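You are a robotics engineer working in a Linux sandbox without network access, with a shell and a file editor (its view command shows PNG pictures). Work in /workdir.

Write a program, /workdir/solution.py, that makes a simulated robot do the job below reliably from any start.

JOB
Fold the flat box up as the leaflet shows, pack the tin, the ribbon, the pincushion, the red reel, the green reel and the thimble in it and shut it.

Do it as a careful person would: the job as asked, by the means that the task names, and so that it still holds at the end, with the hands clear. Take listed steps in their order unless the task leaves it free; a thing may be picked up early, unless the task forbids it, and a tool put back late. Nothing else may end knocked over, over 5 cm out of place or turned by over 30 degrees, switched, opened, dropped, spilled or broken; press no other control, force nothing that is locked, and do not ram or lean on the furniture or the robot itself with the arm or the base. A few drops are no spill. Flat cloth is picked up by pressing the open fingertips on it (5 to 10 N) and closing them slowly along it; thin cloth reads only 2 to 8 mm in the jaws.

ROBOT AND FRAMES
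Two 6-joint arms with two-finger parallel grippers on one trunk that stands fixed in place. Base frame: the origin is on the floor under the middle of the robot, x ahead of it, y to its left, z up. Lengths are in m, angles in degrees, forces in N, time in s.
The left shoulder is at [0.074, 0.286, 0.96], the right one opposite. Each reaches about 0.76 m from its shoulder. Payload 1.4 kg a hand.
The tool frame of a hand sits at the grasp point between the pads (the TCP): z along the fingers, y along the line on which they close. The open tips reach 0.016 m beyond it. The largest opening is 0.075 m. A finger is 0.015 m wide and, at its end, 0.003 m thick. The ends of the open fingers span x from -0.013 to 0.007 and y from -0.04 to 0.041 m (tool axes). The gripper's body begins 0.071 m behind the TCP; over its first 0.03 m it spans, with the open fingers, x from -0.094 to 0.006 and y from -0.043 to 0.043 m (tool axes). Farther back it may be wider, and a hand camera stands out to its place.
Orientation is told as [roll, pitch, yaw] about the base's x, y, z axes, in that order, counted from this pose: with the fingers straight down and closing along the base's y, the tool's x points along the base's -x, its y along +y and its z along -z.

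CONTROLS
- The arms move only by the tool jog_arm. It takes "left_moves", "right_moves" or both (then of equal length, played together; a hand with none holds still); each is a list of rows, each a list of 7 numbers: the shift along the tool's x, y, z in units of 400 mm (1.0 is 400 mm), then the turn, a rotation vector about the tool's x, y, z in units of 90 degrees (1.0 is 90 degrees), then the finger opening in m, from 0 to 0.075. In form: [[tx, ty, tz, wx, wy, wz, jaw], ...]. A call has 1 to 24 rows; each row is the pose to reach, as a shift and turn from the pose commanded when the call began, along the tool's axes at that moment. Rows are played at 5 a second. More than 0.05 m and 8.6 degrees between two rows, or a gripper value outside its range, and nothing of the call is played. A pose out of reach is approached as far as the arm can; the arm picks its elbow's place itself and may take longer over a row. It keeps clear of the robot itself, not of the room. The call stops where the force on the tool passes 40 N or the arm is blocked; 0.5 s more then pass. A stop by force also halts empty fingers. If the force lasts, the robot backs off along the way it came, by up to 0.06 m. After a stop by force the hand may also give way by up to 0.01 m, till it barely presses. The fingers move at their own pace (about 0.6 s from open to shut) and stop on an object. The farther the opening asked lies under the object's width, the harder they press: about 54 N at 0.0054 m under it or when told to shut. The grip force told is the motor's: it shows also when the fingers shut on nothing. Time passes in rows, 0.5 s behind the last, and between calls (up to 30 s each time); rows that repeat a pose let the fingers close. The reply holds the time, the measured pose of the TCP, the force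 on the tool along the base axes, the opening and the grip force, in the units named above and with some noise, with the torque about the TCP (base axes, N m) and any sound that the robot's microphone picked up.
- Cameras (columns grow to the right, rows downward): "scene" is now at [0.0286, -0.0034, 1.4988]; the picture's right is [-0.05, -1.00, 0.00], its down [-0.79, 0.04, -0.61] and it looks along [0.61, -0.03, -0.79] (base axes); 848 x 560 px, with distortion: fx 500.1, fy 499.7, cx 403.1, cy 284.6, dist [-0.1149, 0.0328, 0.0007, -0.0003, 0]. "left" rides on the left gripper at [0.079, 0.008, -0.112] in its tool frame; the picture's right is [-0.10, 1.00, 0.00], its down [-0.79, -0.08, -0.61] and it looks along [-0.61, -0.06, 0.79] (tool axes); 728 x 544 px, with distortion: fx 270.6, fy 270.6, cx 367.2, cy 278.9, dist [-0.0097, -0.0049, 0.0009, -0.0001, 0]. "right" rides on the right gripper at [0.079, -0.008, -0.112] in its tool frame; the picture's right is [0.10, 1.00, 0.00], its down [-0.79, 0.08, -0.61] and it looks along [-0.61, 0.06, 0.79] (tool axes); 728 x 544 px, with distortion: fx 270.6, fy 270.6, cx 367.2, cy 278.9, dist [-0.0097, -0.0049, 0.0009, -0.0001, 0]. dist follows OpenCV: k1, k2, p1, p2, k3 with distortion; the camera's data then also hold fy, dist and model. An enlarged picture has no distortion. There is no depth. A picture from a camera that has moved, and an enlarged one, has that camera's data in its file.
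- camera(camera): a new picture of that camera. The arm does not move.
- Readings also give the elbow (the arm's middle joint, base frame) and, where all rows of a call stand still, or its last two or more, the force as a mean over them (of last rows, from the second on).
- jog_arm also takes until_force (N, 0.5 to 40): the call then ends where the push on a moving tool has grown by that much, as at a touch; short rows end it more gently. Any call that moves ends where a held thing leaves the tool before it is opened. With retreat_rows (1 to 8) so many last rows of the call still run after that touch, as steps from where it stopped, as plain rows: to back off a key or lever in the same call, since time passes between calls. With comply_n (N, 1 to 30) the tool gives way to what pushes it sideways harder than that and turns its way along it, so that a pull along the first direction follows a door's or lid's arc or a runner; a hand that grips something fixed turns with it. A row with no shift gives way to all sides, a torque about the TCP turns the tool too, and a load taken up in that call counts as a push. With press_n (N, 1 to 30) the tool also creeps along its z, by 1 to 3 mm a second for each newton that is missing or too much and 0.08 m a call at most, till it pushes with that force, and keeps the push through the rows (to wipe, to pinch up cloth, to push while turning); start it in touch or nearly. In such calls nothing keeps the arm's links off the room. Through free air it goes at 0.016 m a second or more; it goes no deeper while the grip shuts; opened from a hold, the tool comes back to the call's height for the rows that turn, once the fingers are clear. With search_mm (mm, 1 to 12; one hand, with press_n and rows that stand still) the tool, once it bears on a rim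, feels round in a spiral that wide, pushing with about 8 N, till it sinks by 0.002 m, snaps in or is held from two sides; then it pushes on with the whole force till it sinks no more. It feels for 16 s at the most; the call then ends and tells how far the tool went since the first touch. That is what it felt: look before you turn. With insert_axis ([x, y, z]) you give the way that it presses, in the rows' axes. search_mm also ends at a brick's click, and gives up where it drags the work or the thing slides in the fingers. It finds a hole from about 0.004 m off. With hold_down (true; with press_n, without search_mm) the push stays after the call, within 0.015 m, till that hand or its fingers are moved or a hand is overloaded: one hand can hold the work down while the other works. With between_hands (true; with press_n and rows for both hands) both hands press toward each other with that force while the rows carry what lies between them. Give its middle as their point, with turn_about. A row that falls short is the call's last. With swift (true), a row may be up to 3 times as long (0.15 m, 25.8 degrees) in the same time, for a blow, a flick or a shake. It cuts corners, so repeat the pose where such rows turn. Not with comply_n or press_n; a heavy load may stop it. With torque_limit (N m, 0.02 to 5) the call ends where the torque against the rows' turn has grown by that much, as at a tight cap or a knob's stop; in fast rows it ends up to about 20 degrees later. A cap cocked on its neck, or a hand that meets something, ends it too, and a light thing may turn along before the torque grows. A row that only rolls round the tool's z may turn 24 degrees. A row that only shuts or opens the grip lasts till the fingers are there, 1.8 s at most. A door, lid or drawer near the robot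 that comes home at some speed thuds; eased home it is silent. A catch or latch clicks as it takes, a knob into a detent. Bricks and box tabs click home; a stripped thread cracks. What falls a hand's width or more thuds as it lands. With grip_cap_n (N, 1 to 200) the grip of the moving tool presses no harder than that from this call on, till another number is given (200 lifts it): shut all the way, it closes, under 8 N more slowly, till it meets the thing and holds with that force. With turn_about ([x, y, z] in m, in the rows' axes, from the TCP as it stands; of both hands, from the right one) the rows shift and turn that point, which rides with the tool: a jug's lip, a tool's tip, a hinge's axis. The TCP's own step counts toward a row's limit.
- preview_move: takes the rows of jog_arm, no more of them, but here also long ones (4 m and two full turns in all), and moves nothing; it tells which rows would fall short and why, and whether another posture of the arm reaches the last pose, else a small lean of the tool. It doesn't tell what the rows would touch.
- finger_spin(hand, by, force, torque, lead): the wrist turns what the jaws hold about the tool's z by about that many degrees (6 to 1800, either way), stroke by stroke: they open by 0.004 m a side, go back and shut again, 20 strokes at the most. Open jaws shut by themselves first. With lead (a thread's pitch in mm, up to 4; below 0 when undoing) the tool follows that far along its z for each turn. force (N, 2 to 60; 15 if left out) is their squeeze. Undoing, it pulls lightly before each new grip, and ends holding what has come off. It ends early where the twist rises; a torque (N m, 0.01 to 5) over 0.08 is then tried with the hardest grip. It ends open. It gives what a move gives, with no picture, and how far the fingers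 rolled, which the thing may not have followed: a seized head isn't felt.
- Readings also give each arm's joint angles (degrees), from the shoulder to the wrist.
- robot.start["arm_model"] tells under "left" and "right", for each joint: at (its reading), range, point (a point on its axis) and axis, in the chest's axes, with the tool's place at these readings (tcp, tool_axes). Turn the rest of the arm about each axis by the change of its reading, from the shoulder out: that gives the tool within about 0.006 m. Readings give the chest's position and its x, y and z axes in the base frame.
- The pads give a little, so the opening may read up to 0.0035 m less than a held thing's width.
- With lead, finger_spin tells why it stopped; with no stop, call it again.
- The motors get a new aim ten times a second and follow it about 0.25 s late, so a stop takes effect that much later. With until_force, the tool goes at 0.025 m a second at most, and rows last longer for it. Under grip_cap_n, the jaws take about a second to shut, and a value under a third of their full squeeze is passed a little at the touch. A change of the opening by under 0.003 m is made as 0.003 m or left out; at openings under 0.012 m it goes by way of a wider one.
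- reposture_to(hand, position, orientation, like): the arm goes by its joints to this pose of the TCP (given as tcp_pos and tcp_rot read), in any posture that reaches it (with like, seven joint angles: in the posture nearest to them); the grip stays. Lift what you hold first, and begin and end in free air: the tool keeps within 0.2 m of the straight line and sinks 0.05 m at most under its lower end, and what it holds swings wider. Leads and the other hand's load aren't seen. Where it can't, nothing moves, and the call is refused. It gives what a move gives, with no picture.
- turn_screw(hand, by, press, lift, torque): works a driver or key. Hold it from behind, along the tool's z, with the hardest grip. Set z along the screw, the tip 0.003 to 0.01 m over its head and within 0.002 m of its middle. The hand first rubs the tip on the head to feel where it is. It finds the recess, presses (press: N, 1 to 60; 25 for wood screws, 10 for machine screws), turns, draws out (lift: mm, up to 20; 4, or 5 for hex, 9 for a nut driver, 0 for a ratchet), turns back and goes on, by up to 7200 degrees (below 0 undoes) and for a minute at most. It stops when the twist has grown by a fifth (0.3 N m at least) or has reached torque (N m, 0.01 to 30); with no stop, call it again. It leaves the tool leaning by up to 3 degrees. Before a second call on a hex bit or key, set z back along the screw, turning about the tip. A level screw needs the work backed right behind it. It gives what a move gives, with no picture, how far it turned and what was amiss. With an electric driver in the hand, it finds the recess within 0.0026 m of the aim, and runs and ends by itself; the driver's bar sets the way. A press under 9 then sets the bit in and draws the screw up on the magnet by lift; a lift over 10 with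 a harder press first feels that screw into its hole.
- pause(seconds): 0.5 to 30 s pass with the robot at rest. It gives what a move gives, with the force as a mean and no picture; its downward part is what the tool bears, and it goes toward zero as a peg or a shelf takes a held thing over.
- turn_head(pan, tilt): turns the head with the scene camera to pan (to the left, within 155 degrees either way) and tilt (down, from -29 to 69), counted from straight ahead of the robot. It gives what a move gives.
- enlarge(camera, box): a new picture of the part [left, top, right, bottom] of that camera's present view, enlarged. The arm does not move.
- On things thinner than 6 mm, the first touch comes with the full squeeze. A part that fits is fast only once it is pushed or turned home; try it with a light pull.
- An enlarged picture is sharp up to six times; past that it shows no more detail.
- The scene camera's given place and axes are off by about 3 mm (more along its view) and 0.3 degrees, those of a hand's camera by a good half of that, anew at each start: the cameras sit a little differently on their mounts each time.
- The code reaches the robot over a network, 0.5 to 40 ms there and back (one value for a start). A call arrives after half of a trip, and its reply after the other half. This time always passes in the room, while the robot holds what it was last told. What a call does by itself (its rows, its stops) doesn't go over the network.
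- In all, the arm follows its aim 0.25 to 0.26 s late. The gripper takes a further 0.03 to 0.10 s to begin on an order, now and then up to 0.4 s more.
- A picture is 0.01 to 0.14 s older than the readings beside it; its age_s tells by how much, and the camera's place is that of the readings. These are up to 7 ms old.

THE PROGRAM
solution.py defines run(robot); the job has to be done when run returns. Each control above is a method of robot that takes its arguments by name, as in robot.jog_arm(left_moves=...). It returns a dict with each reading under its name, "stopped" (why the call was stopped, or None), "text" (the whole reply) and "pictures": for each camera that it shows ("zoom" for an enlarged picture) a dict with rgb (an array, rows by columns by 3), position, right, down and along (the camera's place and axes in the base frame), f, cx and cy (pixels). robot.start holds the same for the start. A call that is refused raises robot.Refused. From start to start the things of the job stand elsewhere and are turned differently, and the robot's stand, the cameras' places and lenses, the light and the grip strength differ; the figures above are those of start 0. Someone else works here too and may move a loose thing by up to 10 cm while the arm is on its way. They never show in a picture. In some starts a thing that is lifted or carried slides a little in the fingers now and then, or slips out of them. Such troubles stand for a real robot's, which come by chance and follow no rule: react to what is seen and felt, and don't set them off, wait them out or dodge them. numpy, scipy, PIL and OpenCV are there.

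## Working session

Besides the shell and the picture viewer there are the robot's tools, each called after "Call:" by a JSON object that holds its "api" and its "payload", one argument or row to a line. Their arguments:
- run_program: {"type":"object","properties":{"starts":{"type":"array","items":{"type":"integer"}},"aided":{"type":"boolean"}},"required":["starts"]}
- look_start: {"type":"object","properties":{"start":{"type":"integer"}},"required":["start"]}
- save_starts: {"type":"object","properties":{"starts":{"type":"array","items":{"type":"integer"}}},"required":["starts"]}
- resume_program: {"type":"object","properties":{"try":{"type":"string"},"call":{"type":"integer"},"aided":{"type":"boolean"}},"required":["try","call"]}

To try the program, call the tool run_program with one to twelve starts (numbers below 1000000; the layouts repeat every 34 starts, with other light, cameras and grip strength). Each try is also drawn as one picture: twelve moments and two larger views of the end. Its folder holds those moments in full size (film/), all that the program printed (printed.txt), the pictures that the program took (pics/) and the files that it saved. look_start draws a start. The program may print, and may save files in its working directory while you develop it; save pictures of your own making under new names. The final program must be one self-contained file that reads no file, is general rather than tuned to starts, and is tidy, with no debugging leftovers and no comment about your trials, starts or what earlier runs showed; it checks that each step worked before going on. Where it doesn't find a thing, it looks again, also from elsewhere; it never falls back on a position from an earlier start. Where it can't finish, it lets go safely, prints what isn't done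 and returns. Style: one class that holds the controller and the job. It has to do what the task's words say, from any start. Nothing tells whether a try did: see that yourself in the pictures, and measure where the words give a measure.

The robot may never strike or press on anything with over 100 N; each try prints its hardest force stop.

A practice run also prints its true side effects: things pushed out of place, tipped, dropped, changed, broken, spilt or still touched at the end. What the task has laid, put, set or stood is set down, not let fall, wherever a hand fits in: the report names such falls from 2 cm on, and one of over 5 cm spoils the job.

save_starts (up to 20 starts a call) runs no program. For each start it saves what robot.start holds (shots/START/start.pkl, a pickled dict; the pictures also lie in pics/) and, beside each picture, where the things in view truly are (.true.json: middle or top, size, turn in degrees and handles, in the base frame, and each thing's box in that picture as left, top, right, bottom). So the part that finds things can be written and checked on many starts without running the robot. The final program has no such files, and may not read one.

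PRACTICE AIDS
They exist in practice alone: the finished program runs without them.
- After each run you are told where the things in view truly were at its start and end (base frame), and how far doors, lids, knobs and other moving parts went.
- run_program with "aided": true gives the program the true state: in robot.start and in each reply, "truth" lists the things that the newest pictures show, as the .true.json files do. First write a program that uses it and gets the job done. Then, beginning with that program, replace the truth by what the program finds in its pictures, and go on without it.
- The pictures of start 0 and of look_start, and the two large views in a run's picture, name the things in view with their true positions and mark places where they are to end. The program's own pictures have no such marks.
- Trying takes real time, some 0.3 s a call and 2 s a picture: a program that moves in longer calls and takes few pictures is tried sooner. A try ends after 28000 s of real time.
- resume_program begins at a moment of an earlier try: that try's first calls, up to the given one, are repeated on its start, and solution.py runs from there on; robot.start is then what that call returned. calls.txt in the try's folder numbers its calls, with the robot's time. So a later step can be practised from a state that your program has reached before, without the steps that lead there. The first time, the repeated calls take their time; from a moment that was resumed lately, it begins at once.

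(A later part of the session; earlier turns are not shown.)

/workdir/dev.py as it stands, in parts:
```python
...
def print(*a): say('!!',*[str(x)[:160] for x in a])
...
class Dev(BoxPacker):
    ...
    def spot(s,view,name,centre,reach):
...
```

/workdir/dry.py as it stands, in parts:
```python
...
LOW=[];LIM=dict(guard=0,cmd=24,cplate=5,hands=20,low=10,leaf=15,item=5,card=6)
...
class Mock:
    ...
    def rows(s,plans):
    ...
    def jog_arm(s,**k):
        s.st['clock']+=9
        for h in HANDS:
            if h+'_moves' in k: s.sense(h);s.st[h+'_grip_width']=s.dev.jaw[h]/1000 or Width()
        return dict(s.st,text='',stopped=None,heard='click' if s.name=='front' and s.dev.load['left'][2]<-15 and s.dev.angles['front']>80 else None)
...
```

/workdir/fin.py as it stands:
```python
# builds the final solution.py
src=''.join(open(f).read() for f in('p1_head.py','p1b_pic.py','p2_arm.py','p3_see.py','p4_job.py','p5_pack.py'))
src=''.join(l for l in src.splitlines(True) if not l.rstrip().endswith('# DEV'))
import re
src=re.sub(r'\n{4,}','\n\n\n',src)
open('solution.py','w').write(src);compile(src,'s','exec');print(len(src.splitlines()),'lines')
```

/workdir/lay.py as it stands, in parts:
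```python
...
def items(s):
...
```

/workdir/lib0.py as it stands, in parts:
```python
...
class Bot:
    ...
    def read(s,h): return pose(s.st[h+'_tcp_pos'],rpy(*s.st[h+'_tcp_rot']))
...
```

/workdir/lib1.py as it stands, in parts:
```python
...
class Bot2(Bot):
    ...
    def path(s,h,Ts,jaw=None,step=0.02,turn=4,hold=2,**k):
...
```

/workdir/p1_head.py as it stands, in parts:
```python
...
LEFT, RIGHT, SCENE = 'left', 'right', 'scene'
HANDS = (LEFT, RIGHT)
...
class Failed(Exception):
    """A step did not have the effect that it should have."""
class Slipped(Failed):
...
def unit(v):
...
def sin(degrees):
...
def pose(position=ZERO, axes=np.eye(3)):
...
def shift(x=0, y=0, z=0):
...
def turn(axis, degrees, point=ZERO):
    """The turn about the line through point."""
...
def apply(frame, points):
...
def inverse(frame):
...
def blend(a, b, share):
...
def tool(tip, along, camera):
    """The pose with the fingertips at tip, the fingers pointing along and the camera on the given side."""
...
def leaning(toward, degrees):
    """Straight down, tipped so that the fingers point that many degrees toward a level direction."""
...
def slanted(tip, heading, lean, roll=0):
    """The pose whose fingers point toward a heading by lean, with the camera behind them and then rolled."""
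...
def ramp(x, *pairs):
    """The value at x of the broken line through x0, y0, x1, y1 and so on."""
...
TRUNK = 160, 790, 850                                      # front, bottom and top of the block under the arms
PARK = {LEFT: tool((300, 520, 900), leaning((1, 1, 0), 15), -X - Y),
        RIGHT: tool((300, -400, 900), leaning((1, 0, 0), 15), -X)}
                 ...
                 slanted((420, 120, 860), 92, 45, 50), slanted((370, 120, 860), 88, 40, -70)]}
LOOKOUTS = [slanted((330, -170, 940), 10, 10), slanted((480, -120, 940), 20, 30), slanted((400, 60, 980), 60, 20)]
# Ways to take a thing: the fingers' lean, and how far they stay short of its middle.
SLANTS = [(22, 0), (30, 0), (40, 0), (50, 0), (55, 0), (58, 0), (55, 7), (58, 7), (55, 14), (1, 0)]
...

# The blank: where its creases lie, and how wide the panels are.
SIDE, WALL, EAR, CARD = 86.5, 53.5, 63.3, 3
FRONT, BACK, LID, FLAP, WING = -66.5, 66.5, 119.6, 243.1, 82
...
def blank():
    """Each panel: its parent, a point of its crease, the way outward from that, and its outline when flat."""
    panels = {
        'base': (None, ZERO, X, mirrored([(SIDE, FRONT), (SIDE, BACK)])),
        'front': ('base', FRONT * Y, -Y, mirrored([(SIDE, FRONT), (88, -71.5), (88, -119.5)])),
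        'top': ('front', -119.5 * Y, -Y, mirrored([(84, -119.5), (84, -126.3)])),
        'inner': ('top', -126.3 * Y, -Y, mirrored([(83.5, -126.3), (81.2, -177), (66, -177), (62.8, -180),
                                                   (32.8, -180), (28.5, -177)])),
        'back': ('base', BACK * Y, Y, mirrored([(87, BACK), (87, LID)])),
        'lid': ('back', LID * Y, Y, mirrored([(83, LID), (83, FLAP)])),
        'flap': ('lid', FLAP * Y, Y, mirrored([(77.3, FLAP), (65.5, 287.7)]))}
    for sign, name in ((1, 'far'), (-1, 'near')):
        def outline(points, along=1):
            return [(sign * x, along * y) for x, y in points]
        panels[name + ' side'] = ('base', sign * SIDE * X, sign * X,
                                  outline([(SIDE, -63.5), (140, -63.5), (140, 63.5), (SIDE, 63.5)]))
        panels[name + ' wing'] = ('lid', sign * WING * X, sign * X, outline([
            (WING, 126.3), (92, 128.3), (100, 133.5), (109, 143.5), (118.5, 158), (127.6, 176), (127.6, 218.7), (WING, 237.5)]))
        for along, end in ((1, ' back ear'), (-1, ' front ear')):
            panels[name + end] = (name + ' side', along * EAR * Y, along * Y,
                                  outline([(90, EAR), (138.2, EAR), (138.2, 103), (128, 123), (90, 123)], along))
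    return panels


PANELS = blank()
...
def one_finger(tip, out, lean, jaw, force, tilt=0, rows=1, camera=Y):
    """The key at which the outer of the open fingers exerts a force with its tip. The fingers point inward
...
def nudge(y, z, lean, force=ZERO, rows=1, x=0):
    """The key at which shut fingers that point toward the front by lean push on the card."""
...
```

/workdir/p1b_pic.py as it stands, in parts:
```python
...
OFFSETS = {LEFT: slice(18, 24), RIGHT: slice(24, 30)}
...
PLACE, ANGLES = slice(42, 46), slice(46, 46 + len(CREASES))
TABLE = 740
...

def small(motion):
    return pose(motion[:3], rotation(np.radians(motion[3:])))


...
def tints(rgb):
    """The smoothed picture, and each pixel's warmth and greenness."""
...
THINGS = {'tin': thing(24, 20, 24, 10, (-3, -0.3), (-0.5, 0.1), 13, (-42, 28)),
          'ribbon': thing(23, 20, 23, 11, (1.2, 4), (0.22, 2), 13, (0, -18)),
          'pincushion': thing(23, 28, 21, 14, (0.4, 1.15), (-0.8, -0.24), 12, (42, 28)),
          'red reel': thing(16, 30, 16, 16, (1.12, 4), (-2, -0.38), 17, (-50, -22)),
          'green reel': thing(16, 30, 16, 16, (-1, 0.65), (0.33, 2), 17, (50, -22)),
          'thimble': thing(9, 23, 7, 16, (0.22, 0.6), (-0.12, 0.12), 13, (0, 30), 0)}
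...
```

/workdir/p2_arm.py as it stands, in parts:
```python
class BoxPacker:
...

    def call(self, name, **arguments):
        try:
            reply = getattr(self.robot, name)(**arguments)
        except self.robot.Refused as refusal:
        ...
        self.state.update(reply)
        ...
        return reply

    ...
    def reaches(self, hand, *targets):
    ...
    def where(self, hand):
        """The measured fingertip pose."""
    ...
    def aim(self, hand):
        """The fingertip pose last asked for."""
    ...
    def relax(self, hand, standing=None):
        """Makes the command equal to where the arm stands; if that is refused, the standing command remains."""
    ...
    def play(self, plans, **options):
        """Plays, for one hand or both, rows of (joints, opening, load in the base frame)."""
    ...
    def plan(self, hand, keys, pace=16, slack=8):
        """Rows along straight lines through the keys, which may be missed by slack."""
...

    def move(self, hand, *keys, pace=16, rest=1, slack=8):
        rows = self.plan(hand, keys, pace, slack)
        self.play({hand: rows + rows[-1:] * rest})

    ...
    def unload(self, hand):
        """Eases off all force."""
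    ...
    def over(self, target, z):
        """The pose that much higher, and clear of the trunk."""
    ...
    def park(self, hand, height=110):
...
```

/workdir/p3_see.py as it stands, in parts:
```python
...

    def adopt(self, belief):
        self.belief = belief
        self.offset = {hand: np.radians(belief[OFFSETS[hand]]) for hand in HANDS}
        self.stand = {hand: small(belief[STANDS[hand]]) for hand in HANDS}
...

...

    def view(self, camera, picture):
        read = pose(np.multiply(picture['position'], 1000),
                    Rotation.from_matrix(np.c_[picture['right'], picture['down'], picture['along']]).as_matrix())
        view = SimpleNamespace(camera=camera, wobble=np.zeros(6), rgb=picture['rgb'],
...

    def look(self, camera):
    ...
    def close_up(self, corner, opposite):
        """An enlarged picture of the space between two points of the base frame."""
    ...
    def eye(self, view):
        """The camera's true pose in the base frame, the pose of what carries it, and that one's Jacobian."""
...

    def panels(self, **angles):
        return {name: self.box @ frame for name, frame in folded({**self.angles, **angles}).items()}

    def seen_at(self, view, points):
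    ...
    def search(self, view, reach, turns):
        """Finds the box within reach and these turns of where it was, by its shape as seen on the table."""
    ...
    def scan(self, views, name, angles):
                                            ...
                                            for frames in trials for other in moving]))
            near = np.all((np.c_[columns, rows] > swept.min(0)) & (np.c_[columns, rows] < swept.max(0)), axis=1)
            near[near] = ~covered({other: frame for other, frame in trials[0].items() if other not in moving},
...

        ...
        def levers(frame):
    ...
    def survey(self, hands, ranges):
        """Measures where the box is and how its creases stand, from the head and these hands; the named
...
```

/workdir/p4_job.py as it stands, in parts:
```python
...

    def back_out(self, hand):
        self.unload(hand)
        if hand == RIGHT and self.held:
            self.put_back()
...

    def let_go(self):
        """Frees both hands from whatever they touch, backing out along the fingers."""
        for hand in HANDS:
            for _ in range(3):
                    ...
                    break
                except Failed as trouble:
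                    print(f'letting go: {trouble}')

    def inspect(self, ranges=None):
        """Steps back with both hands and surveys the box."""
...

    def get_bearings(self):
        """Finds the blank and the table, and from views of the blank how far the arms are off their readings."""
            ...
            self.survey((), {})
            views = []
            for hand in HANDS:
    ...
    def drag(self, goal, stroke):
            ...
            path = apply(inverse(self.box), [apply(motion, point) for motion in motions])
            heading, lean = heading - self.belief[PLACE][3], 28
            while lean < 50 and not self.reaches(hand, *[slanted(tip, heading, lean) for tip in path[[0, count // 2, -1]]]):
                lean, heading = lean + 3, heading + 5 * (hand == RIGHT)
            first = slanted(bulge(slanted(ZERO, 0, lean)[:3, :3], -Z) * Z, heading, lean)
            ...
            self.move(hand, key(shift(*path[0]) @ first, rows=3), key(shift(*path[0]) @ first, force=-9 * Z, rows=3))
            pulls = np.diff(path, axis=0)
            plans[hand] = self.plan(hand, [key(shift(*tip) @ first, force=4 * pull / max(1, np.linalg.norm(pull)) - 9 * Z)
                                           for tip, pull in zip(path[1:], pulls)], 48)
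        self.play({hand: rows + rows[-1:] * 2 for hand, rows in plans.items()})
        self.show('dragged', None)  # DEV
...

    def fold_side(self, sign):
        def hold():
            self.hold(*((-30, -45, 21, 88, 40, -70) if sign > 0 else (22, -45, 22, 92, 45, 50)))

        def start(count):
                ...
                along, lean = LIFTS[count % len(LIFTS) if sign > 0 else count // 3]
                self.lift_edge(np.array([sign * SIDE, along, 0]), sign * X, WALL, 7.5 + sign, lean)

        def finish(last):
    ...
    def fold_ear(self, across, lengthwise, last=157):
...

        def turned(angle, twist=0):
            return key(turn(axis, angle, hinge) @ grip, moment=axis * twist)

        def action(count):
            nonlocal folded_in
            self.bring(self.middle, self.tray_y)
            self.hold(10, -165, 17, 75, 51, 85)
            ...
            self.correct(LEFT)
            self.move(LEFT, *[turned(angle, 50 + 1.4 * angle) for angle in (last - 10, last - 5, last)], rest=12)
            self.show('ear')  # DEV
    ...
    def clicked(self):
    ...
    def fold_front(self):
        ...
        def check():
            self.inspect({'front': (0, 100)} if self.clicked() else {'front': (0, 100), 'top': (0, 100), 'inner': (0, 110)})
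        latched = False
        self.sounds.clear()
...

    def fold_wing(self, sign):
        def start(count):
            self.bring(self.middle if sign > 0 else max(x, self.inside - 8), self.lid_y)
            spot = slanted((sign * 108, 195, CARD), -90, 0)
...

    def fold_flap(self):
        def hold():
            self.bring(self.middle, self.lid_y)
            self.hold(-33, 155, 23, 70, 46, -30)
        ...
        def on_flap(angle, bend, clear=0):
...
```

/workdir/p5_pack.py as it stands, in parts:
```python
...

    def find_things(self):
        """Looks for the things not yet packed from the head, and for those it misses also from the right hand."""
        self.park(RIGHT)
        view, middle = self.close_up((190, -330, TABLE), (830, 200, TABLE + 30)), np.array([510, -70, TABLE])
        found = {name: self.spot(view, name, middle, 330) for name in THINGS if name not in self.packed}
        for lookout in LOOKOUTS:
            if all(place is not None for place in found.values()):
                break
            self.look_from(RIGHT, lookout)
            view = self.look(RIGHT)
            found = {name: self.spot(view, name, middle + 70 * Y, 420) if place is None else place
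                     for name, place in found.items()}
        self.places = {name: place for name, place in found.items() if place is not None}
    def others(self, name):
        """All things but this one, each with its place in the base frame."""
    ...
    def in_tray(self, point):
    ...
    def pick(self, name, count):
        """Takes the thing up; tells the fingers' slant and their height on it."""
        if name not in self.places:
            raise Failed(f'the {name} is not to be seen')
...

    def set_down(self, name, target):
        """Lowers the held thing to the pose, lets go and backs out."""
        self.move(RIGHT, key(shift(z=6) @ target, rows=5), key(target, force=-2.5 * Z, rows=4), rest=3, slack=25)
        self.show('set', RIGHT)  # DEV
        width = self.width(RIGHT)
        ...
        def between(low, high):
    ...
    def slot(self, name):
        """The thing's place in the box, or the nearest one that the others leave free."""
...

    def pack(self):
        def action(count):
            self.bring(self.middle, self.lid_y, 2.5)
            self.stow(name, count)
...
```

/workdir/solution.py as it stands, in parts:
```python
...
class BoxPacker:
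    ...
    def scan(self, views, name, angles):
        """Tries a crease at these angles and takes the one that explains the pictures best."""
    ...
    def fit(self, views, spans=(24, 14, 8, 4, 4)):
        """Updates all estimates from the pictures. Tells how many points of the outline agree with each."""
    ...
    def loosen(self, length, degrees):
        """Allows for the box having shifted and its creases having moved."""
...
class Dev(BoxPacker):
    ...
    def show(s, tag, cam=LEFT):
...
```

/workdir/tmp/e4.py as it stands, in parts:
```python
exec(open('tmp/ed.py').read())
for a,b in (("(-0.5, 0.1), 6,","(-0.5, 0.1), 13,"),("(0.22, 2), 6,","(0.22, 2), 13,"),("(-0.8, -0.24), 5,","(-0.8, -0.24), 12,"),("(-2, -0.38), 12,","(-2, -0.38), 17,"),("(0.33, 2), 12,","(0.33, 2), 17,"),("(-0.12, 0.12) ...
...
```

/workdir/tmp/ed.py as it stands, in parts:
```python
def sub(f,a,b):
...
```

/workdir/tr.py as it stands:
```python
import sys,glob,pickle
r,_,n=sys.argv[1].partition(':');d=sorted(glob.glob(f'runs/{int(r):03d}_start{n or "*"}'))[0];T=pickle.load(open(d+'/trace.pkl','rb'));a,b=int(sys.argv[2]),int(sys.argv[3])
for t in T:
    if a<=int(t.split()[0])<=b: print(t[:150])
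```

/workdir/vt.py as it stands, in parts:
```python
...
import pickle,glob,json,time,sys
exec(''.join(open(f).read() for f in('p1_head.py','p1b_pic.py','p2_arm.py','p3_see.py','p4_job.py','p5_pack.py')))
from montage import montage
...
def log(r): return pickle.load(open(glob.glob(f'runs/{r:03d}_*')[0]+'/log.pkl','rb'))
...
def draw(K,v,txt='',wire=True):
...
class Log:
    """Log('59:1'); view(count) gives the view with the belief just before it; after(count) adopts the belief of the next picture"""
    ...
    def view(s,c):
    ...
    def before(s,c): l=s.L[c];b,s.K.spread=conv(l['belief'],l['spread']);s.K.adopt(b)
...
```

```bash
cd /workdir && python3 tr.py 77:187 1183 1206 | cut -c1-110; python3 - <<'EOF'
import pickle,numpy as np
for l in pickle.load(open('runs/077_start187/log.pkl','rb')):
    if 1170<l['count']<1216:
        for t in l['truth'] or []:
            if t['name'] in('red reel',): print(l['count'],l['cam'],t['centre'],t.get('tilt'),l['state']['right_tcp_pos'])
EOF
python3 w.py 77:187 3 420 1183 1190 1199 -n
```

```text
1185 j r(202,-176,55.0) e(-1,2,-2) w30.7 f(-1,0,-2) q[22 62 53 37 88 0]
1187 j r(-52,-154,50.5) e(-2,-4,-2) w30.7 f(4,1,-2) q[ 33 27 117 21 63 -52]
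1190 j r(-52,-28,46.0) e(-2,-6,-5) w30.7 f(0,-1,2) q[ 47 41 94 25 68 -37]
1192 j r(-53,-25,46.4) e(-3,-3,-4) w30.7 f(-2,-3,2) q[ 48 41 94 24 68 -37]
1194 j r(-52,-24,47.2) e(-2,-2,-3) w30.7 f(-3,-4,-0) q[ 48 41 93 24 68 -37]
1196 j r(-49,-21,50.7) e(1,1,0) w30.7 f(-3,-3,0) q[ 48 41 93 24 68 -37]
1198 j r(-44,-15,30.5) e(6,7,16) w30.7 f(-1,-3,10) q[ 48 44 93 20 68 -37]
1201 j r(-43,-13,31.4) e(7,9,17) w30.7 f(-1,-2,3) q[ 48 44 93 19 68 -37]
1203 j r(-43,-13,29.7) e(7,9,15) w38.6 f(-0,-2,4) q[ 48 44 93 19 68 -37]
1205 j r(-45,-27,50.7) e(5,8,6) w38.6 f(3,4,-2) q[ 47 40 95 22 67 -39]
1171 scene [0.597, -0.075, 0.755] 0 [0.2958, -0.3957, 0.9143]
1176 right [0.597, -0.075, 0.755] 0 [0.5672, -0.086, 0.8078]
1183 right [0.596, -0.072, 0.755] 0 [0.5879, -0.0799, 0.7563]
1188 right [0.347, -0.05, 0.795] 1 [0.3459, -0.0607, 0.7995]
1199 right [0.354, 0.091, 0.777] 3 [0.3523, 0.0774, 0.779]
1212 scene [0.352, 0.07, 0.759] 90 [0.2962, -0.3979, 0.9135]
1215 scene [0.352, 0.07, 0.759] 90 [0.296, -0.3979, 0.9134]
```

View /workdir/tmp/m1.png

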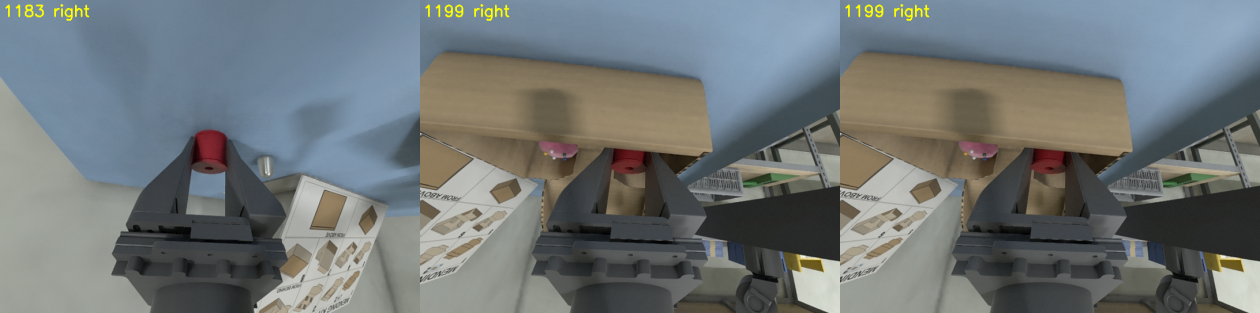

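```bash
cd /workdir && sed -n '30,60p' vt.py | cut -c1-260; python3 - <<'EOF'
import pickle,zlib
c=pickle.load(open('runs/077_start187/ckpt.pkl','rb'));print({k:v[0] for k,v in c.items()})
EOF
```

```text
def rd(r):
    r,_,n=str(r).partition(':');return sorted(glob.glob(f'runs/{int(r):03d}_start{n or "*"}'))[0]
def conv(b,S):
    if len(b)==len(DOUBT): return b.copy(),S.copy()
    i=np.r_[18:30,0:18,42:len(DOUBT)];B=np.zeros(len(DOUBT));B[i]=b;C=np.eye(len(DOUBT))*1e-4;C[np.ix_(i,i)]=S;return B,C
class Log:
    """Log('59:1'); view(count) gives the view with the belief just before it; after(count) adopts the belief of the next picture"""
    def __init__(s,r):
        s.d=rd(r);s.L={l['count']:l for l in pickle.load(open(s.d+'/log.pkl','rb'))}
        import zlib;ck=pickle.load(open(s.d+'/ckpt.pkl','rb'));s.K=packer(19);s.K.__dict__.update(pickle.loads(zlib.decompress(list(ck.values())[-1][1])));s.before(min(s.L))
    def view(s,c):
        l=s.L[c];f=sorted(glob.glob(f'{s.d}/pics/*.png'),key=lambda f:int(f.split('/')[-1].split('_')[0]))[list(s.L).index(c)-len(s.L)];s.K.state.update(l['state']);s.K.tints=dict(l['tints'])
        return s.K.view(l['cam'],dict(l['pic'],rgb=cv2.imread(f)[...,::-1].copy()))
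    def before(s,c): l=s.L[c];b,s.K.spread=conv(l['belief'],l['spread']);s.K.adopt(b)
    def after(s,c): s.before(min([k for k in s.L if k>c] or [c]))
{'bear': 0, 'room': 44, 'place': 81, 'far': 118, 'near': 224, 'ears': 322, 'front': 516, 'fw': 602, 'nw': 726, 'flap': 862, 'back': 956, 'pack': 996, 'shut': 1291, 'end': 1366}
```

```bash
cd /workdir && cat > tmp/it.py <<'EOF'
exec(open('vt.py').read())
R={n:[] for n in THINGS};out=[]
for d in sorted(glob.glob('runs/07[67]_*')):
    G=Log(d[5:8]+':'+d.split('start')[1]);K=G.K;ck=pickle.load(open(d+'/ckpt.pkl','rb'))
    C=[c for c,l in G.L.items() if ck['pack'][0]<c<=ck['shut'][0] and l['cam']=='scene' and 'survey' not in l]
    for c in C:
        G.before(c);v=G.view(c);T={t['name']:np.multiply(t['centre'],1000) for t in G.L[c]['truth']}
        for n in THINGS:
            if n in T and not K.in_tray(T[n]): continue
            p=K.spot(v,n,np.array([510,-70,TABLE]),330)
            if p is not None and not K.in_tray(p): out.append((d[-3:],c,n,p.round()))
            q=K.spot(v,n,apply(K.box,THINGS[n].slot),45)
            R[n].append(np.full(2,np.nan) if q is None or n not in T else (q-T[n])[:2])
    if d.endswith('187'): cv2.imwrite('tmp/m1.png',draw(K,v,'',False))
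for n,r in R.items():
    r=np.array(r);print(n,len(r),'missed',np.isnan(r[:,0]).sum(),'mean',np.nanmean(r,0),'max',np.nanmax(np.abs(r),0,initial=0))
print(len(out),out[:12])
EOF
python3 tmp/it.py 2>&1 | grep -v Warn
```

```text
Traceback (most recent call last):
  File "/workdir/tmp/it.py", line 7, in <module>
    G.before(c);v=G.view(c);T={t['name']:np.multiply(t['centre'],1000) for t in G.L[c]['truth']}
                                                     ~^^^^^^^^^^
KeyError: 'centre'
```

View /workdir/tmp/m1.png

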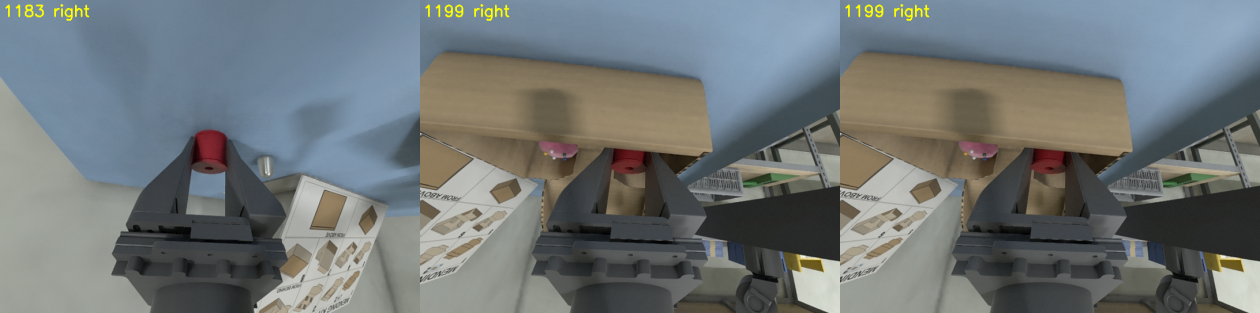

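```bash
cd /workdir && sed -i "s/for t in G.L\[c\]\['truth'\]}/for t in G.L[c]['truth'] if 'centre' in t}/" tmp/it.py && python3 tmp/it.py 2>&1 | grep -v Warn && python3 -c "
import cv2;i=cv2.imread('tmp/m1.png');cv2.imwrite('tmp/m1.png',cv2.resize(i,None,fx=800/i.shape[1],fy=800/i.shape[1],interpolation=cv2.INTER_AREA))"
```

```text
  r=np.array(r);print(n,len(r),'missed',np.isnan(r[:,0]).sum(),'mean',np.nanmean(r,0),'max',np.nanmax(np.abs(r),0,initial=0))
tin 137 missed 0 mean [5.  0.5] max [7.2 2.1]
ribbon 110 missed 0 mean [4.4 0.1] max [8.5 2.5]
pincushion 89 missed 0 mean [3.6 0.1] max [4.8 1.9]
red reel 66 missed 0 mean [6.4 0.8] max [9.7 3. ]
green reel 41 missed 0 mean [5.6 0.2] max [9.5 1.8]
thimble 20 missed 20 mean [nan nan] max [0. 0.]
0 []
```

View /workdir/tmp/m1.png

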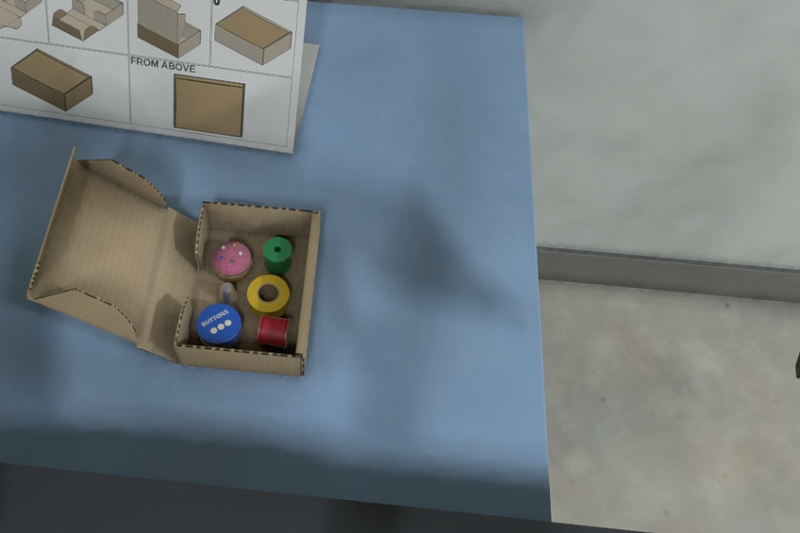

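```bash
cd /workdir && cat > tmp/e1.py <<'EOF'
exec(open('tmp/ed.py').read())
sub('p1_head.py','''LOOKOUTS = [''','''HEAD_TURNS = [(6, 60), (18, 52), (-8, 52)]                 # pan and tilt
LOOKOUTS = [''')
between('p4_job.py','    def get_bearings(self):','            views = []','''    def find_blank(self):
        """Looks for the blank from the head, which is turned elsewhere if need be."""
        for pan, tilt in HEAD_TURNS:
            self.call('turn_head', pan=pan, tilt=tilt)
            self.overview = self.look(SCENE)
            with suppress(Failed):
                self.search(self.overview, 270, np.arange(-180, 180, 4))
                return self.survey((), {})
            del self.tints[SCENE]
        raise Failed('the blank is not to be seen')

    def get_bearings(self):
        """Finds the blank and the table, and from views of the blank how far the arms are off their readings."""
        for hand in HANDS:
            self.relax(hand)
        for hand in HANDS:
            self.park(hand)
        for _ in range(3):
            self.find_blank()
''')
between('p5_pack.py','    def find_things(self):','        for lookout in LOOKOUTS:','''    def find_things(self):
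        """Looks for the things from the head, and for those it misses also from the right hand.
        One that is seen outside the box no longer counts as packed."""
        self.park(RIGHT)
        view, middle = self.close_up((190, -330, TABLE), (830, 200, TABLE + 30)), np.array([510, -70, TABLE])
        found = {name: self.spot(view, name, middle, 330) for name in THINGS}
        for name in list(self.packed):
            if found[name] is not None and not self.in_tray(found[name]):
                del self.packed[name]
            elif (seen := found.pop(name)) is not None and np.linalg.norm(seen - apply(self.box, self.packed[name])) > 16:
                self.packed[name] = apply(inverse(self.box), seen)
''')
between('p5_pack.py','    def set_down(self, name, target):',"        self.show('set', RIGHT)",'''    def lower(self, target):
        """Lowers the held thing until it stands, and tells how far above the pose that is."""
        self.move(RIGHT, key(shift(z=6) @ target, rows=5), key(target, force=-2.5 * Z, rows=4), rest=3, slack=25)
        return (self.where(RIGHT) - target)[2, 3]

    def set_down(self, name, target):
        """Lowers the held thing to the pose, or beside it if it lands on a neighbour, lets go and backs out."""
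        if self.lower(target) > 10 and self.others(name):
            here = self.where(RIGHT)[:3, 3]
            away = min(((here - apply(inverse(self.box), place)) * (1, 1, 0) for _, place in self.others(name)),
                       key=np.linalg.norm)
            target = shift(*5 * unit(away)) @ target
            self.unload(RIGHT)
            self.move(RIGHT, key(shift(z=28) @ target, rows=4), rest=2, slack=25)
            self.lower(target)
''')
sub('p5_pack.py','''        except Failed as trouble:
            print(f'{trouble}. Not done''','''        except Exception as trouble:     # whatever went wrong, the hands have to end free
            print(f'{trouble}. Not done''')
EOF
python3 tmp/e1.py && python3 fin.py && (python3 -m pyflakes solution.py 2>&1 | head; python3 -m pycodestyle --max-line-length=130 solution.py 2>&1 | head -3); awk 'length>125{print FILENAME": "FNR": "length}' p1_head.py p1b_pic.py p2_arm.py p3_see.py p4_job.py p5_pack.py | tr '\n' ';'; python3 --version
```

```text
1701 lines
python3.13: No module named pyflakes
python3.13: No module named pycodestyle
p1_head.py: 172: 128;p3_see.py: 140: 127;p3_see.py: 184: 126;p4_job.py: 162: 131;p4_job.py: 271: 126;p4_job.py: 309: 130;p4_job.py: 511: 129;p4_job.py: 515: 133;p5_pack.py: 38: 127;p5_pack.py: 62: 128;p5_pack.py: 88: 129;p5_pack.py: 100: 138;p5_pack.py: 165: 133;p5_pack.py: 168: 127;p5_pack.py: 196: 132;Python 3.13.15
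```

```bash
cd /workdir && cat > tmp/e1.py <<'EOF'
exec(open('tmp/ed.py').read())
between('p5_pack.py','        for name in list(self.packed):','        for lookout in LOOKOUTS:','''        for name in list(self.packed):
            seen = found.pop(name)
            if seen is not None and not self.in_tray(seen):
                found[name] = seen
                del self.packed[name]
            elif seen is not None and np.linalg.norm(seen - apply(self.box, self.packed[name])) > 16:
                self.packed[name] = apply(inverse(self.box), seen)
''')
EOF
python3 tmp/e1.py; awk 'length>120{print FILENAME":"FNR":"$0}' p1_head.py p1b_pic.py p2_arm.py p3_see.py p4_job.py p5_pack.py | sed 's/^p\([0-9]b*\)_[a-z]*.py/\1/; s/:  */:/2'
```

```text
1:136:GAUGE = {LEFT: [slanted((400, 430, 900), -90, 10), slanted((400, 170, 920), 0, 0),        # for finding the arms' offsets
1:172:            (WING, 126.3), (92, 128.3), (100, 133.5), (109, 143.5), (118.5, 158), (127.6, 176), (127.6, 218.7), (WING, 237.5)]))
1b:128:    balls += [(x, y, -96, 16) for x in (-7, -41, -75) for y in (-29, 0, 29)] + [(-41, 0, z, 31) for z in (-117, -142, -167)]
2:139:        low, high = self.chain[hand]['limits'] + np.radians([[0.5, 0.5, 14, 0.3, 1, 0.5], [-0.5, -0.5, -1, -0.3, -1, -0.5]])
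2:153:                rows[hand] += [(blend(last[hand], targets[hand], (k + 1) / count), self.jaw[hand]) for k in range(count)]
3:100:            flat = cv2.undistortPoints(((np.c_[columns, rows] - view.centre) / view.focal)[:, None], np.eye(3), view.lens)
3:140:            rows[:, OFFSETS[view.camera]] = -levers(pose(carrier[:3, 3])) @ np.vstack([np.radians(jacobian[:3]), jacobian[3:]])
3:184:        self.spread[ANGLES, ANGLES] += np.diag([degrees if angle > 5 else degrees / 4 for angle in self.angles.values()]) ** 2
3:250:            expected = item.shown * (np.pi * item.shown - 4 * (item.height - item.middle) * np.hypot(*slant[:2]) / slant[2])
4:144:        self.move(holder, key(self.aim(holder), rows=3), key(self.over(shift(x=20 * sign) @ self.aim(holder), 25)), rest=0)
4:159:            tip = crease + (Z - normal) * CARD / 2 + along * width - depth * (Z if angle < 90 else along) + Z * 7 * sin(tilt)
4:162:            return one_finger(tip + clear, out, ramp(angle, 70, 7, 110, 0), ramp(angle, 84, 50, 120, 30), push, tilt, rows, camera)
4:235:            while lean < 50 and not self.reaches(hand, *[slanted(tip, heading, lean) for tip in path[[0, count // 2, -1]]]):
4:242:            plans[hand] = self.plan(hand, [key(shift(*tip) @ first, force=4 * pull / max(1, np.linalg.norm(pull)) - 9 * Z)
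4:271:                reached = [grip for grip in grips if self.reaches(RIGHT, shift(z=20) @ grip, inverse(self.box) @ goal @ grip)]
4:309:        reach, lean = (49, 12 * (lengthwise > 0)) if across > 0 else (45, 0)     # keeps the fingers' broad part off the side wall
4:322:            self.move(LEFT, *[turned(angle, 50 + 1.4 * angle) for angle in np.linspace(first + 4, last - 16, 18)], pace=32)
4:428:            self.inspect({'front':(0, 100)} if self.clicked() else {'front': (0, 100), 'top': (0, 100), 'inner': (0, 110)})
4:511:            self.together([on_lid(angle, ramp(bend, 66, 2.2, 86, 1.2, 106, 2.6), 0.085 * (bend - rest)) for angle, bend in path],
4:515:            self.move(LEFT, *[on_lid(angle, 0, 0, 6) for angle in np.linspace(155, 72, 10)], key(shift(y=90, z=-20) @ on_lid(72)[0]))
4:521:        self.move(RIGHT, nudge(-64, 66, -50, rows=4), nudge(-108, 90, -50), nudge(-98, 135, -48), on_flap(141, rest, 18))
5:40:        gaps = [np.linalg.norm(centres[:, None] - card, axis=2).min(1), np.where(balls[:, 2] < -30, centres[:, 2] - TABLE, 99)]
5:64:                        cost = 2 * short + abs(heading - radial - swerve) / (4 if swerve else 40) + abs(lean - 30) / 4 - jaw / 5
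5:90:        beyond = ramp(way.slant[0], 20, 1, 40, 4, 50, 12) + (0, 0, 7, -6)[count % 4]     # leaning fingers hold behind their tips
5:102:        if not (2 * item.radius - 5 - max(0, way.short + short - beyond / 2) if count < 3 else item.radius) < width < 2 * item.radius + 6:
5:167:        card = np.vstack([apply(blend(self.box, goal, share), SLABS[name][0][::8]) for name in PANELS for share in (0, 0.3, 0.6, 1)])
5:170:        return (points[..., 1] + margin < limit) & (np.linalg.norm(points[..., None, :] - card, axis=-1).min(-1) > 42 + margin)
5:198:        target = slanted(slot + Z * (height + CARD * (not fallen)), THINGS[name].heading, slant[0] if fallen else min(slant[0], 30))
5:205:            self.move(RIGHT, *[key(shift(y=y, z=z) @ target) for y, z in ((-120 - slot[1], 68), (0, 66), (0, 36))], rest=3)
```

```bash
cd /workdir && python3 - <<'EOF'
exec(open('tmp/ed.py').read())
sub('dry.py',"        s.st['clock']+=9\n","        s.st['clock']+=9;SUM[0]+=sum(np.abs(k[h+'_moves']).sum() for h in HANDS if h+'_moves' in k)\n")
sub('dry.py',"LOW=[];","SUM=[0];LOW=[];")
open('dry.py','a').write("print('sum %.5f'%SUM[0])\n")
EOF
python3 mk.py help=0 most=6; (python3 dry.py 16 edge=238 leaflet=660 -q -f > tmp/a16.txt 2>&1 &  python3 dry.py 0 edge=333 leaflet=760 -q -f > tmp/a0.txt 2>&1; wait); cat tmp/a16.txt tmp/a0.txt
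cat > tmp/e1.py <<'EOF'
exec(open('tmp/ed.py').read())
A,B,C,D,E,F='p1_head.py p1b_pic.py p2_arm.py p3_see.py p4_job.py p5_pack.py'.split()
between(A,'PARK = {','# Ways to take a thing','''
# Places for the head and the hands: at rest, to watch the box (from its middle), to find the arms' offsets, to search.
HEAD_TURNS = [(6, 60), (18, 52), (-8, 52)]
PARK = {LEFT: tool((300, 520, 900), leaning((1, 1, 0), 15), -X - Y),
        RIGHT: tool((300, -400, 900), leaning((1, 0, 0), 15), -X)}
WATCH = {LEFT: slanted((-35, 255, 190), -75, 27), RIGHT: slanted((0, -200, 170), 90, 27)}
GAUGE = {LEFT: [slanted((400, 430, 900), -90, 10), slanted((400, 170, 920), 0, 0),
                slanted((440, 110, 860), 90, 0), slanted((400, 370, 860), -90, 47, -90)],
         RIGHT: [slanted((400, -50, 920), 90, 15), slanted((370, 40, 900), 0, 15),
                 slanted((420, 120, 860), 92, 45, 50), slanted((370, 120, 860), 88, 40, -70)]}
LOOKOUTS = [slanted((330, -170, 940), 10, 10), slanted((480, -120, 940), 20, 30), slanted((400, 60, 980), 60, 20)]

''')
sub(A,'''outline([
            (WING, 126.3), (92, 128.3), (100, 133.5), (109, 143.5), (118.5, 158), (127.6, 176), (127.6, 218.7), (WING, 237.5)]))''','''
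                                  outline([(WING, 126.3), (92, 128.3), (100, 133.5), (109, 143.5), (118.5, 158),
                                           (127.6, 176), (127.6, 218.7), (WING, 237.5)]))''')
sub(A,"sign * X, \n","sign * X,\n")
sub(A,'''# The blank: where its creases lie, and how wide the panels are.
''','''# The blank: where its creases lie, and how wide the panels are. Its far side is the one away from the robot.
''')
sub(B,'''for y in (-29, 0, 29)] + [(-41, 0, z, 31) for z in (-117, -142, -167)]''','''for y in (-29, 0, 29)]
    balls += [(-41, 0, z, 31) for z in (-117, -142, -167)]''')
sub(B,'''def small(motion):
''','''def small(motion):
    """The pose of a shift and a rotation vector in degrees."""
''')
sub(C,'''        low, high = self.chain[hand]['limits'] + np.radians([[0.5, 0.5, 14, 0.3, 1, 0.5], [-0.5, -0.5, -1, -0.3, -1, -0.5]])
''','''        margins = np.radians([[0.5, 0.5, 14, 0.3, 1, 0.5], [-0.5, -0.5, -1, -0.3, -1, -0.5]])
        low, high = self.chain[hand]['limits'] + margins
''')
sub(C,'''rows[hand] += [(blend(last[hand], targets[hand], (k + 1) / count), self.jaw[hand]) for k in range(count)]''','''rows[hand] += [(blend(last[hand], targets[hand], (k + 1) / count), self.jaw[hand])
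                               for k in range(count)]''')
sub(C,'''    def call(self, name, **arguments):
''','''    def call(self, name, **arguments):
        """Uses one of the robot's controls and keeps the readings; a refusal counts as a stop."""
''')
sub(C,'''    def move(self, hand, *keys, pace=16, rest=1, slack=8):
''','''    def move(self, hand, *keys, pace=16, rest=1, slack=8):
        """Moves one hand through the keys, by pace a row, and rests there for some rows."""
''')
sub(D,'''    def adopt(self, belief):
''','''    def adopt(self, belief):
        """Takes these estimates for the present ones."""
''')
sub(D,'''    def view(self, camera, picture):
''','''    def view(self, camera, picture):
        """A picture with its camera's data and what its colours tell; the hand's own parts tell nothing."""
''')
sub(D,'''    def panels(self, **angles):
''','''    def panels(self, **angles):
        """The panels' poses in the base frame, with any creases named here at other angles."""
''')
sub(D,'''            flat = cv2.undistortPoints(((np.c_[columns, rows] - view.centre) / view.focal)[:, None], np.eye(3), view.lens)
''','''            at = np.c_[columns, rows]
            flat = cv2.undistortPoints(((at - view.centre) / view.focal)[:, None], np.eye(3), view.lens)
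''')
sub(D,'''(np.c_[columns, rows] > swept.min(0)) & (np.c_[columns, rows] < swept.max(0))''','''(at > swept.min(0)) & (at < swept.max(0))''')
sub(D,'''            rows[:, OFFSETS[view.camera]] = -levers(pose(carrier[:3, 3])) @ np.vstack([np.radians(jacobian[:3]), jacobian[3:]])
''','''            per_degree = np.vstack([np.radians(jacobian[:3]), jacobian[3:]])
            rows[:, OFFSETS[view.camera]] = -levers(pose(carrier[:3, 3])) @ per_degree
''')
sub(D,'''        self.spread[ANGLES, ANGLES] += np.diag([degrees if angle > 5 else degrees / 4 for angle in self.angles.values()]) ** 2
''','''        self.spread[ANGLES, ANGLES] += np.diag(np.where(self.belief[ANGLES] > 5, degrees, degrees / 4)) ** 2
''')
sub(D,'''            expected = item.shown * (np.pi * item.shown - 4 * (item.height - item.middle) * np.hypot(*slant[:2]) / slant[2])
''','''            stretch = -2 * (item.height - item.middle) * np.hypot(*slant[:2]) / slant[2]
            expected = item.shown * (np.pi * item.shown + 2 * stretch)
''')
sub(E,'''        self.move(holder, key(self.aim(holder), rows=3), key(self.over(shift(x=20 * sign) @ self.aim(holder), 25)), rest=0)
''','''        aside = self.over(shift(x=20 * sign) @ self.aim(holder), 25)
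        self.move(holder, key(self.aim(holder), rows=3), key(aside), rest=0)
''')
sub(E,'''along * width - depth * (Z if angle < 90 else along) + Z * 7 * sin(tilt)
''','''along * width - depth * (Z if angle < 90 else along)
''')
sub(E,'''            return one_finger(tip + clear, out, ramp(angle, 70, 7, 110, 0), ramp(angle, 84, 50, 120, 30), push, tilt, rows, camera)
''','''            lean, jaw = ramp(angle, 70, 7, 110, 0), ramp(angle, 84, 50, 120, 30)
            return one_finger(tip + Z * 7 * sin(tilt) + clear, out, lean, jaw, push, tilt, rows, camera)
''')
sub(E,'''            heading, lean = heading - self.belief[PLACE][3], 28
            while lean < 50 and not self.reaches(hand, *[slanted(tip, heading, lean) for tip in path[[0, count // 2, -1]]]):
''','''            heading, lean, samples = heading - self.belief[PLACE][3], 28, path[[0, count // 2, -1]]
            while lean < 50 and not self.reaches(hand, *[slanted(tip, heading, lean) for tip in samples]):
''')
between(E,'            pulls = np.diff(path, axis=0)','        self.play({hand: rows + rows[-1:] * 2','''            pulls = [4 * step / max(1, np.linalg.norm(step)) for step in np.diff(path, axis=0)]
            plans[hand] = self.plan(hand, [key(shift(*tip) @ first, force=pull - 9 * Z)
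                                           for tip, pull in zip(path[1:], pulls)], 48)
''')
sub(E,'''                reached = [grip for grip in grips if self.reaches(RIGHT, shift(z=20) @ grip, inverse(self.box) @ goal @ grip)]
''','''                reached = [grip for grip in grips
                           if self.reaches(RIGHT, shift(z=20) @ grip, inverse(self.box) @ goal @ grip)]
''')
sub(E,'''        reach, lean = (49, 12 * (lengthwise > 0)) if across > 0 else (45, 0)     # keeps the fingers' broad part off the side wall
''','''        reach, lean = (49, 12 * (lengthwise > 0)) if across > 0 else (45, 0)     # the fingers clear the side wall
''')
sub(E,'''        def turned(angle, twist=0):
            return key(turn(axis, angle, hinge) @ grip, moment=axis * twist)
''','''        def turned(angle, twist=0):
            return key(turn(axis, angle, hinge) @ grip, moment=axis * twist)

        def forced(angles):
            return [turned(angle, 50 + 1.4 * angle) for angle in angles]
''')
sub(E,"*[turned(angle, 50 + 1.4 * angle) for angle in np.linspace(first + 4, last - 16, 18)]","*forced(np.linspace(first + 4, last - 16, 18))")
sub(E,"*[turned(angle, 50 + 1.4 * angle) for angle in (last - 10, last - 5, last)]","*forced((last - 10, last - 5, last))")
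sub(E,'''            self.inspect({'front': (0, 100)} if self.clicked() else {'front': (0, 100), 'top': (0, 100), 'inner': (0, 110)})
''','''            self.inspect({'front': (0, 100), **({} if self.clicked() else {'top': (0, 100), 'inner': (0, 110)})})
''')
sub(E,'''0.085 * (bend - rest)) for angle, bend in path],
                          [on_flap''','''0.085 * (bend - rest))
                           for angle, bend in path], [on_flap''')
sub(E,'''for angle in np.linspace(155, 72, 10)], key(''','''for angle in np.linspace(155, 72, 10)],
                      key(''')
sub(E,'''nudge(-98, 135, -48), on_flap(141, rest, 18))''','''nudge(-98, 135, -48),
                  on_flap(141, rest, 18))''')
sub(E,'''    def back_out(self, hand):
''','''    def back_out(self, hand):
        """Frees a hand from whatever it touches, backing out along the fingers."""
''')
sub(E,'''        """Frees both hands from whatever they touch, backing out along the fingers."""
''','')
sub(E,'''    def fold_side(self, sign):
''','''    def fold_side(self, sign):
        """Folds up the far (1) or the near (-1) side wall while the right hand holds the base down."""
''')
sub(E,'''    def fold_wing(self, sign):
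''','''    def fold_wing(self, sign):
        """Starts the far (1) or the near (-1) wing by tipping the box over it, and then folds it up."""
''')
sub(E,'''    def fold_flap(self):
''','''    def fold_flap(self):
        """Folds the flap up only part of the way, so that a finger can push it in when the lid comes down."""
''')
sub(F,'''        gaps = [np.linalg.norm(centres[:, None] - card, axis=2).min(1), np.where(balls[:, 2] < -30, centres[:, 2] - TABLE, 99)]
''','''        gaps = [np.linalg.norm(centres[:, None] - card, axis=2).min(1),
                np.where(balls[:, 2] < -30, centres[:, 2] - TABLE, 99)]
''')
sub(F,'''                        cost = 2 * short + abs(heading - radial - swerve) / (4 if swerve else 40) + abs(lean - 30) / 4 - jaw / 5
''','''                        cost = 2 * short + abs(lean - 30) / 4 - jaw / 5
                        cost += abs(heading - radial - swerve) / (4 if swerve else 40)
''')
sub(F,'''[count % 4]     # leaning fingers hold behind their tips
''','''[count % 4]
''')
sub(F,'''        """Takes the thing up; tells the fingers' slant and their height on it."""
''','''        """Takes the thing up; tells the fingers' slant and their height on it. Leaning fingers hold behind
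        their tips and so go beyond its middle."""
''')
sub(F,'''        if not (2 * item.radius - 5 - max(0, way.short + short - beyond / 2) if count < 3 else item.radius) < width < 2 * item.radius + 6:
''','''        least = 2 * item.radius - 5 - max(0, way.short + short - beyond / 2) if count < 3 else item.radius
        if not least < width < 2 * item.radius + 6:
''')
sub(F,'''SLABS[name][0][::8]) for name in PANELS for share''','''SLABS[name][0][::8])
                          for name in PANELS for share''')
sub(F,'''        return (points[..., 1] + margin < limit) & (np.linalg.norm(points[..., None, :] - card, axis=-1).min(-1) > 42 + margin)
''','''        off_card = np.linalg.norm(points[..., None, :] - card, axis=-1).min(-1)
        return (points[..., 1] + margin < limit) & (off_card > 42 + margin)
''')
sub(F,'''        target = slanted(slot + Z * (height + CARD * (not fallen)), THINGS[name].heading, slant[0] if fallen else min(slant[0], 30))
''','''        lean = slant[0] if fallen else min(slant[0], 30)
        target = slanted(slot + Z * (height + CARD * (not fallen)), THINGS[name].heading, lean)
''')
sub(F,'''            self.move(RIGHT, *[key(shift(y=y, z=z) @ target) for y, z in ((-120 - slot[1], 68), (0, 66), (0, 36))], rest=3)
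''','''            over_the_wall = (-120 - slot[1], 68), (0, 66), (0, 36)
            self.move(RIGHT, *[key(shift(y=y, z=z) @ target) for y, z in over_the_wall], rest=3)
''')
sub(F,'''    def pack(self):
''','''    def pack(self):
        """Stows the things in their order. One that went over the wall and is nowhere outside lies in the box."""
''')
EOF
python3 tmp/e1.py && python3 mk.py help=0 most=6; (python3 dry.py 16 edge=238 leaflet=660 -q -f > tmp/a16.txt 2>&1 &  python3 dry.py 0 edge=333 leaflet=760 -q -f > tmp/a0.txt 2>&1; wait); cat tmp/a16.txt tmp/a0.txt; awk 'length>120{print FILENAME":"FNR":"$0}' p1_head.py p1b_pic.py p2_arm.py p3_see.py p4_job.py p5_pack.py
```

```text
end done mr1 mr2 mr3 pin1 | 0 troubles, 1148 calls 54 s
sum 3364.00253
end done gr1 | 0 troubles, 1046 calls 31 s
sum 3177.25886
end done mr1 mr2 mr3 pin1 | 0 troubles, 1148 calls 48 s
sum 3364.00253
end done gr1 | 0 troubles, 1046 calls 27 s
sum 3177.25886
```

```bash
cd /workdir && cat > tmp/v2.py <<'EOF'
import sys,os
src=open('vt.py').read()
if len(sys.argv)>1: src=src.replace("open(f).read() for f in('p1","open('bak/r77/'+f).read() for f in('p1")
exec(src)
G=Log('77:187');K=G.K
for c in [c for c,l in G.L.items() if l.get('survey',(0,))[0]==3 and l['survey'][1]][::5]:
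    cs=[k for k in G.L if k<=c][-3:];G.before(cs[0]);V=[G.view(k) for k in cs];K.loosen(10,4)
    for n,(a,b) in G.L[c]['survey'][1].items(): K.scan(V,n,np.arange(a,b,3))
    print(c,K.fit(V),'%.4f'%np.abs(K.belief).sum())
G.before(1171);v=G.view(1171);print([K.spot(v,n,np.array([510,-70,740]),330) for n in THINGS])
EOF
python3 tmp/v2.py; python3 tmp/v2.py old; python3 fin.py; grep -n -iE 'dev|show\(|debug|open\(|pickle|truth|\bstart [0-9]|run [0-9]' solution.py; python3 - <<'EOF'
import ast,re
src=open('/workdir/solution.py').read();t=ast.parse(src)
names=[n.name for n in ast.walk(t) if isinstance(n,(ast.FunctionDef,ast.ClassDef))]+[x.id for n in t.body if isinstance(n,ast.Assign) for tg in n.targets for x in ast.walk(tg) if isinstance(x,ast.Name)]
print('unused:',[n for n in names if len(re.findall(r'\b'+n+r'\b',src))<2])
EOF
mkdir -p bak/r78; cp p*.py solution.py bak/r78/
```

```text
166 [267, 228, 195] 1461.6863
678 [240, 212, 190] 2133.6518
956 [253, 174, 203] 2383.6586
[array([360.1, 129.2, 739.8]), array([399.5,  82.9, 739.8]), array([440. , 130.4, 739.8]), array([599.2, -76. , 739.8]), array([ 423.6, -133.7,  739.8]), array([602.8,   1.1, 739.8])]
166 [267, 228, 195] 1461.6863
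678 [240, 212, 190] 2133.6518
956 [253, 174, 203] 2383.6586
[array([360.1, 129.2, 739.8]), array([399.5,  82.9, 739.8]), array([440. , 130.4, 739.8]), array([599.2, -76. , 739.8]), array([ 423.6, -133.7,  739.8]), array([602.8,   1.1, 739.8])]
1739 lines
unused: ['run', '__init__']
```

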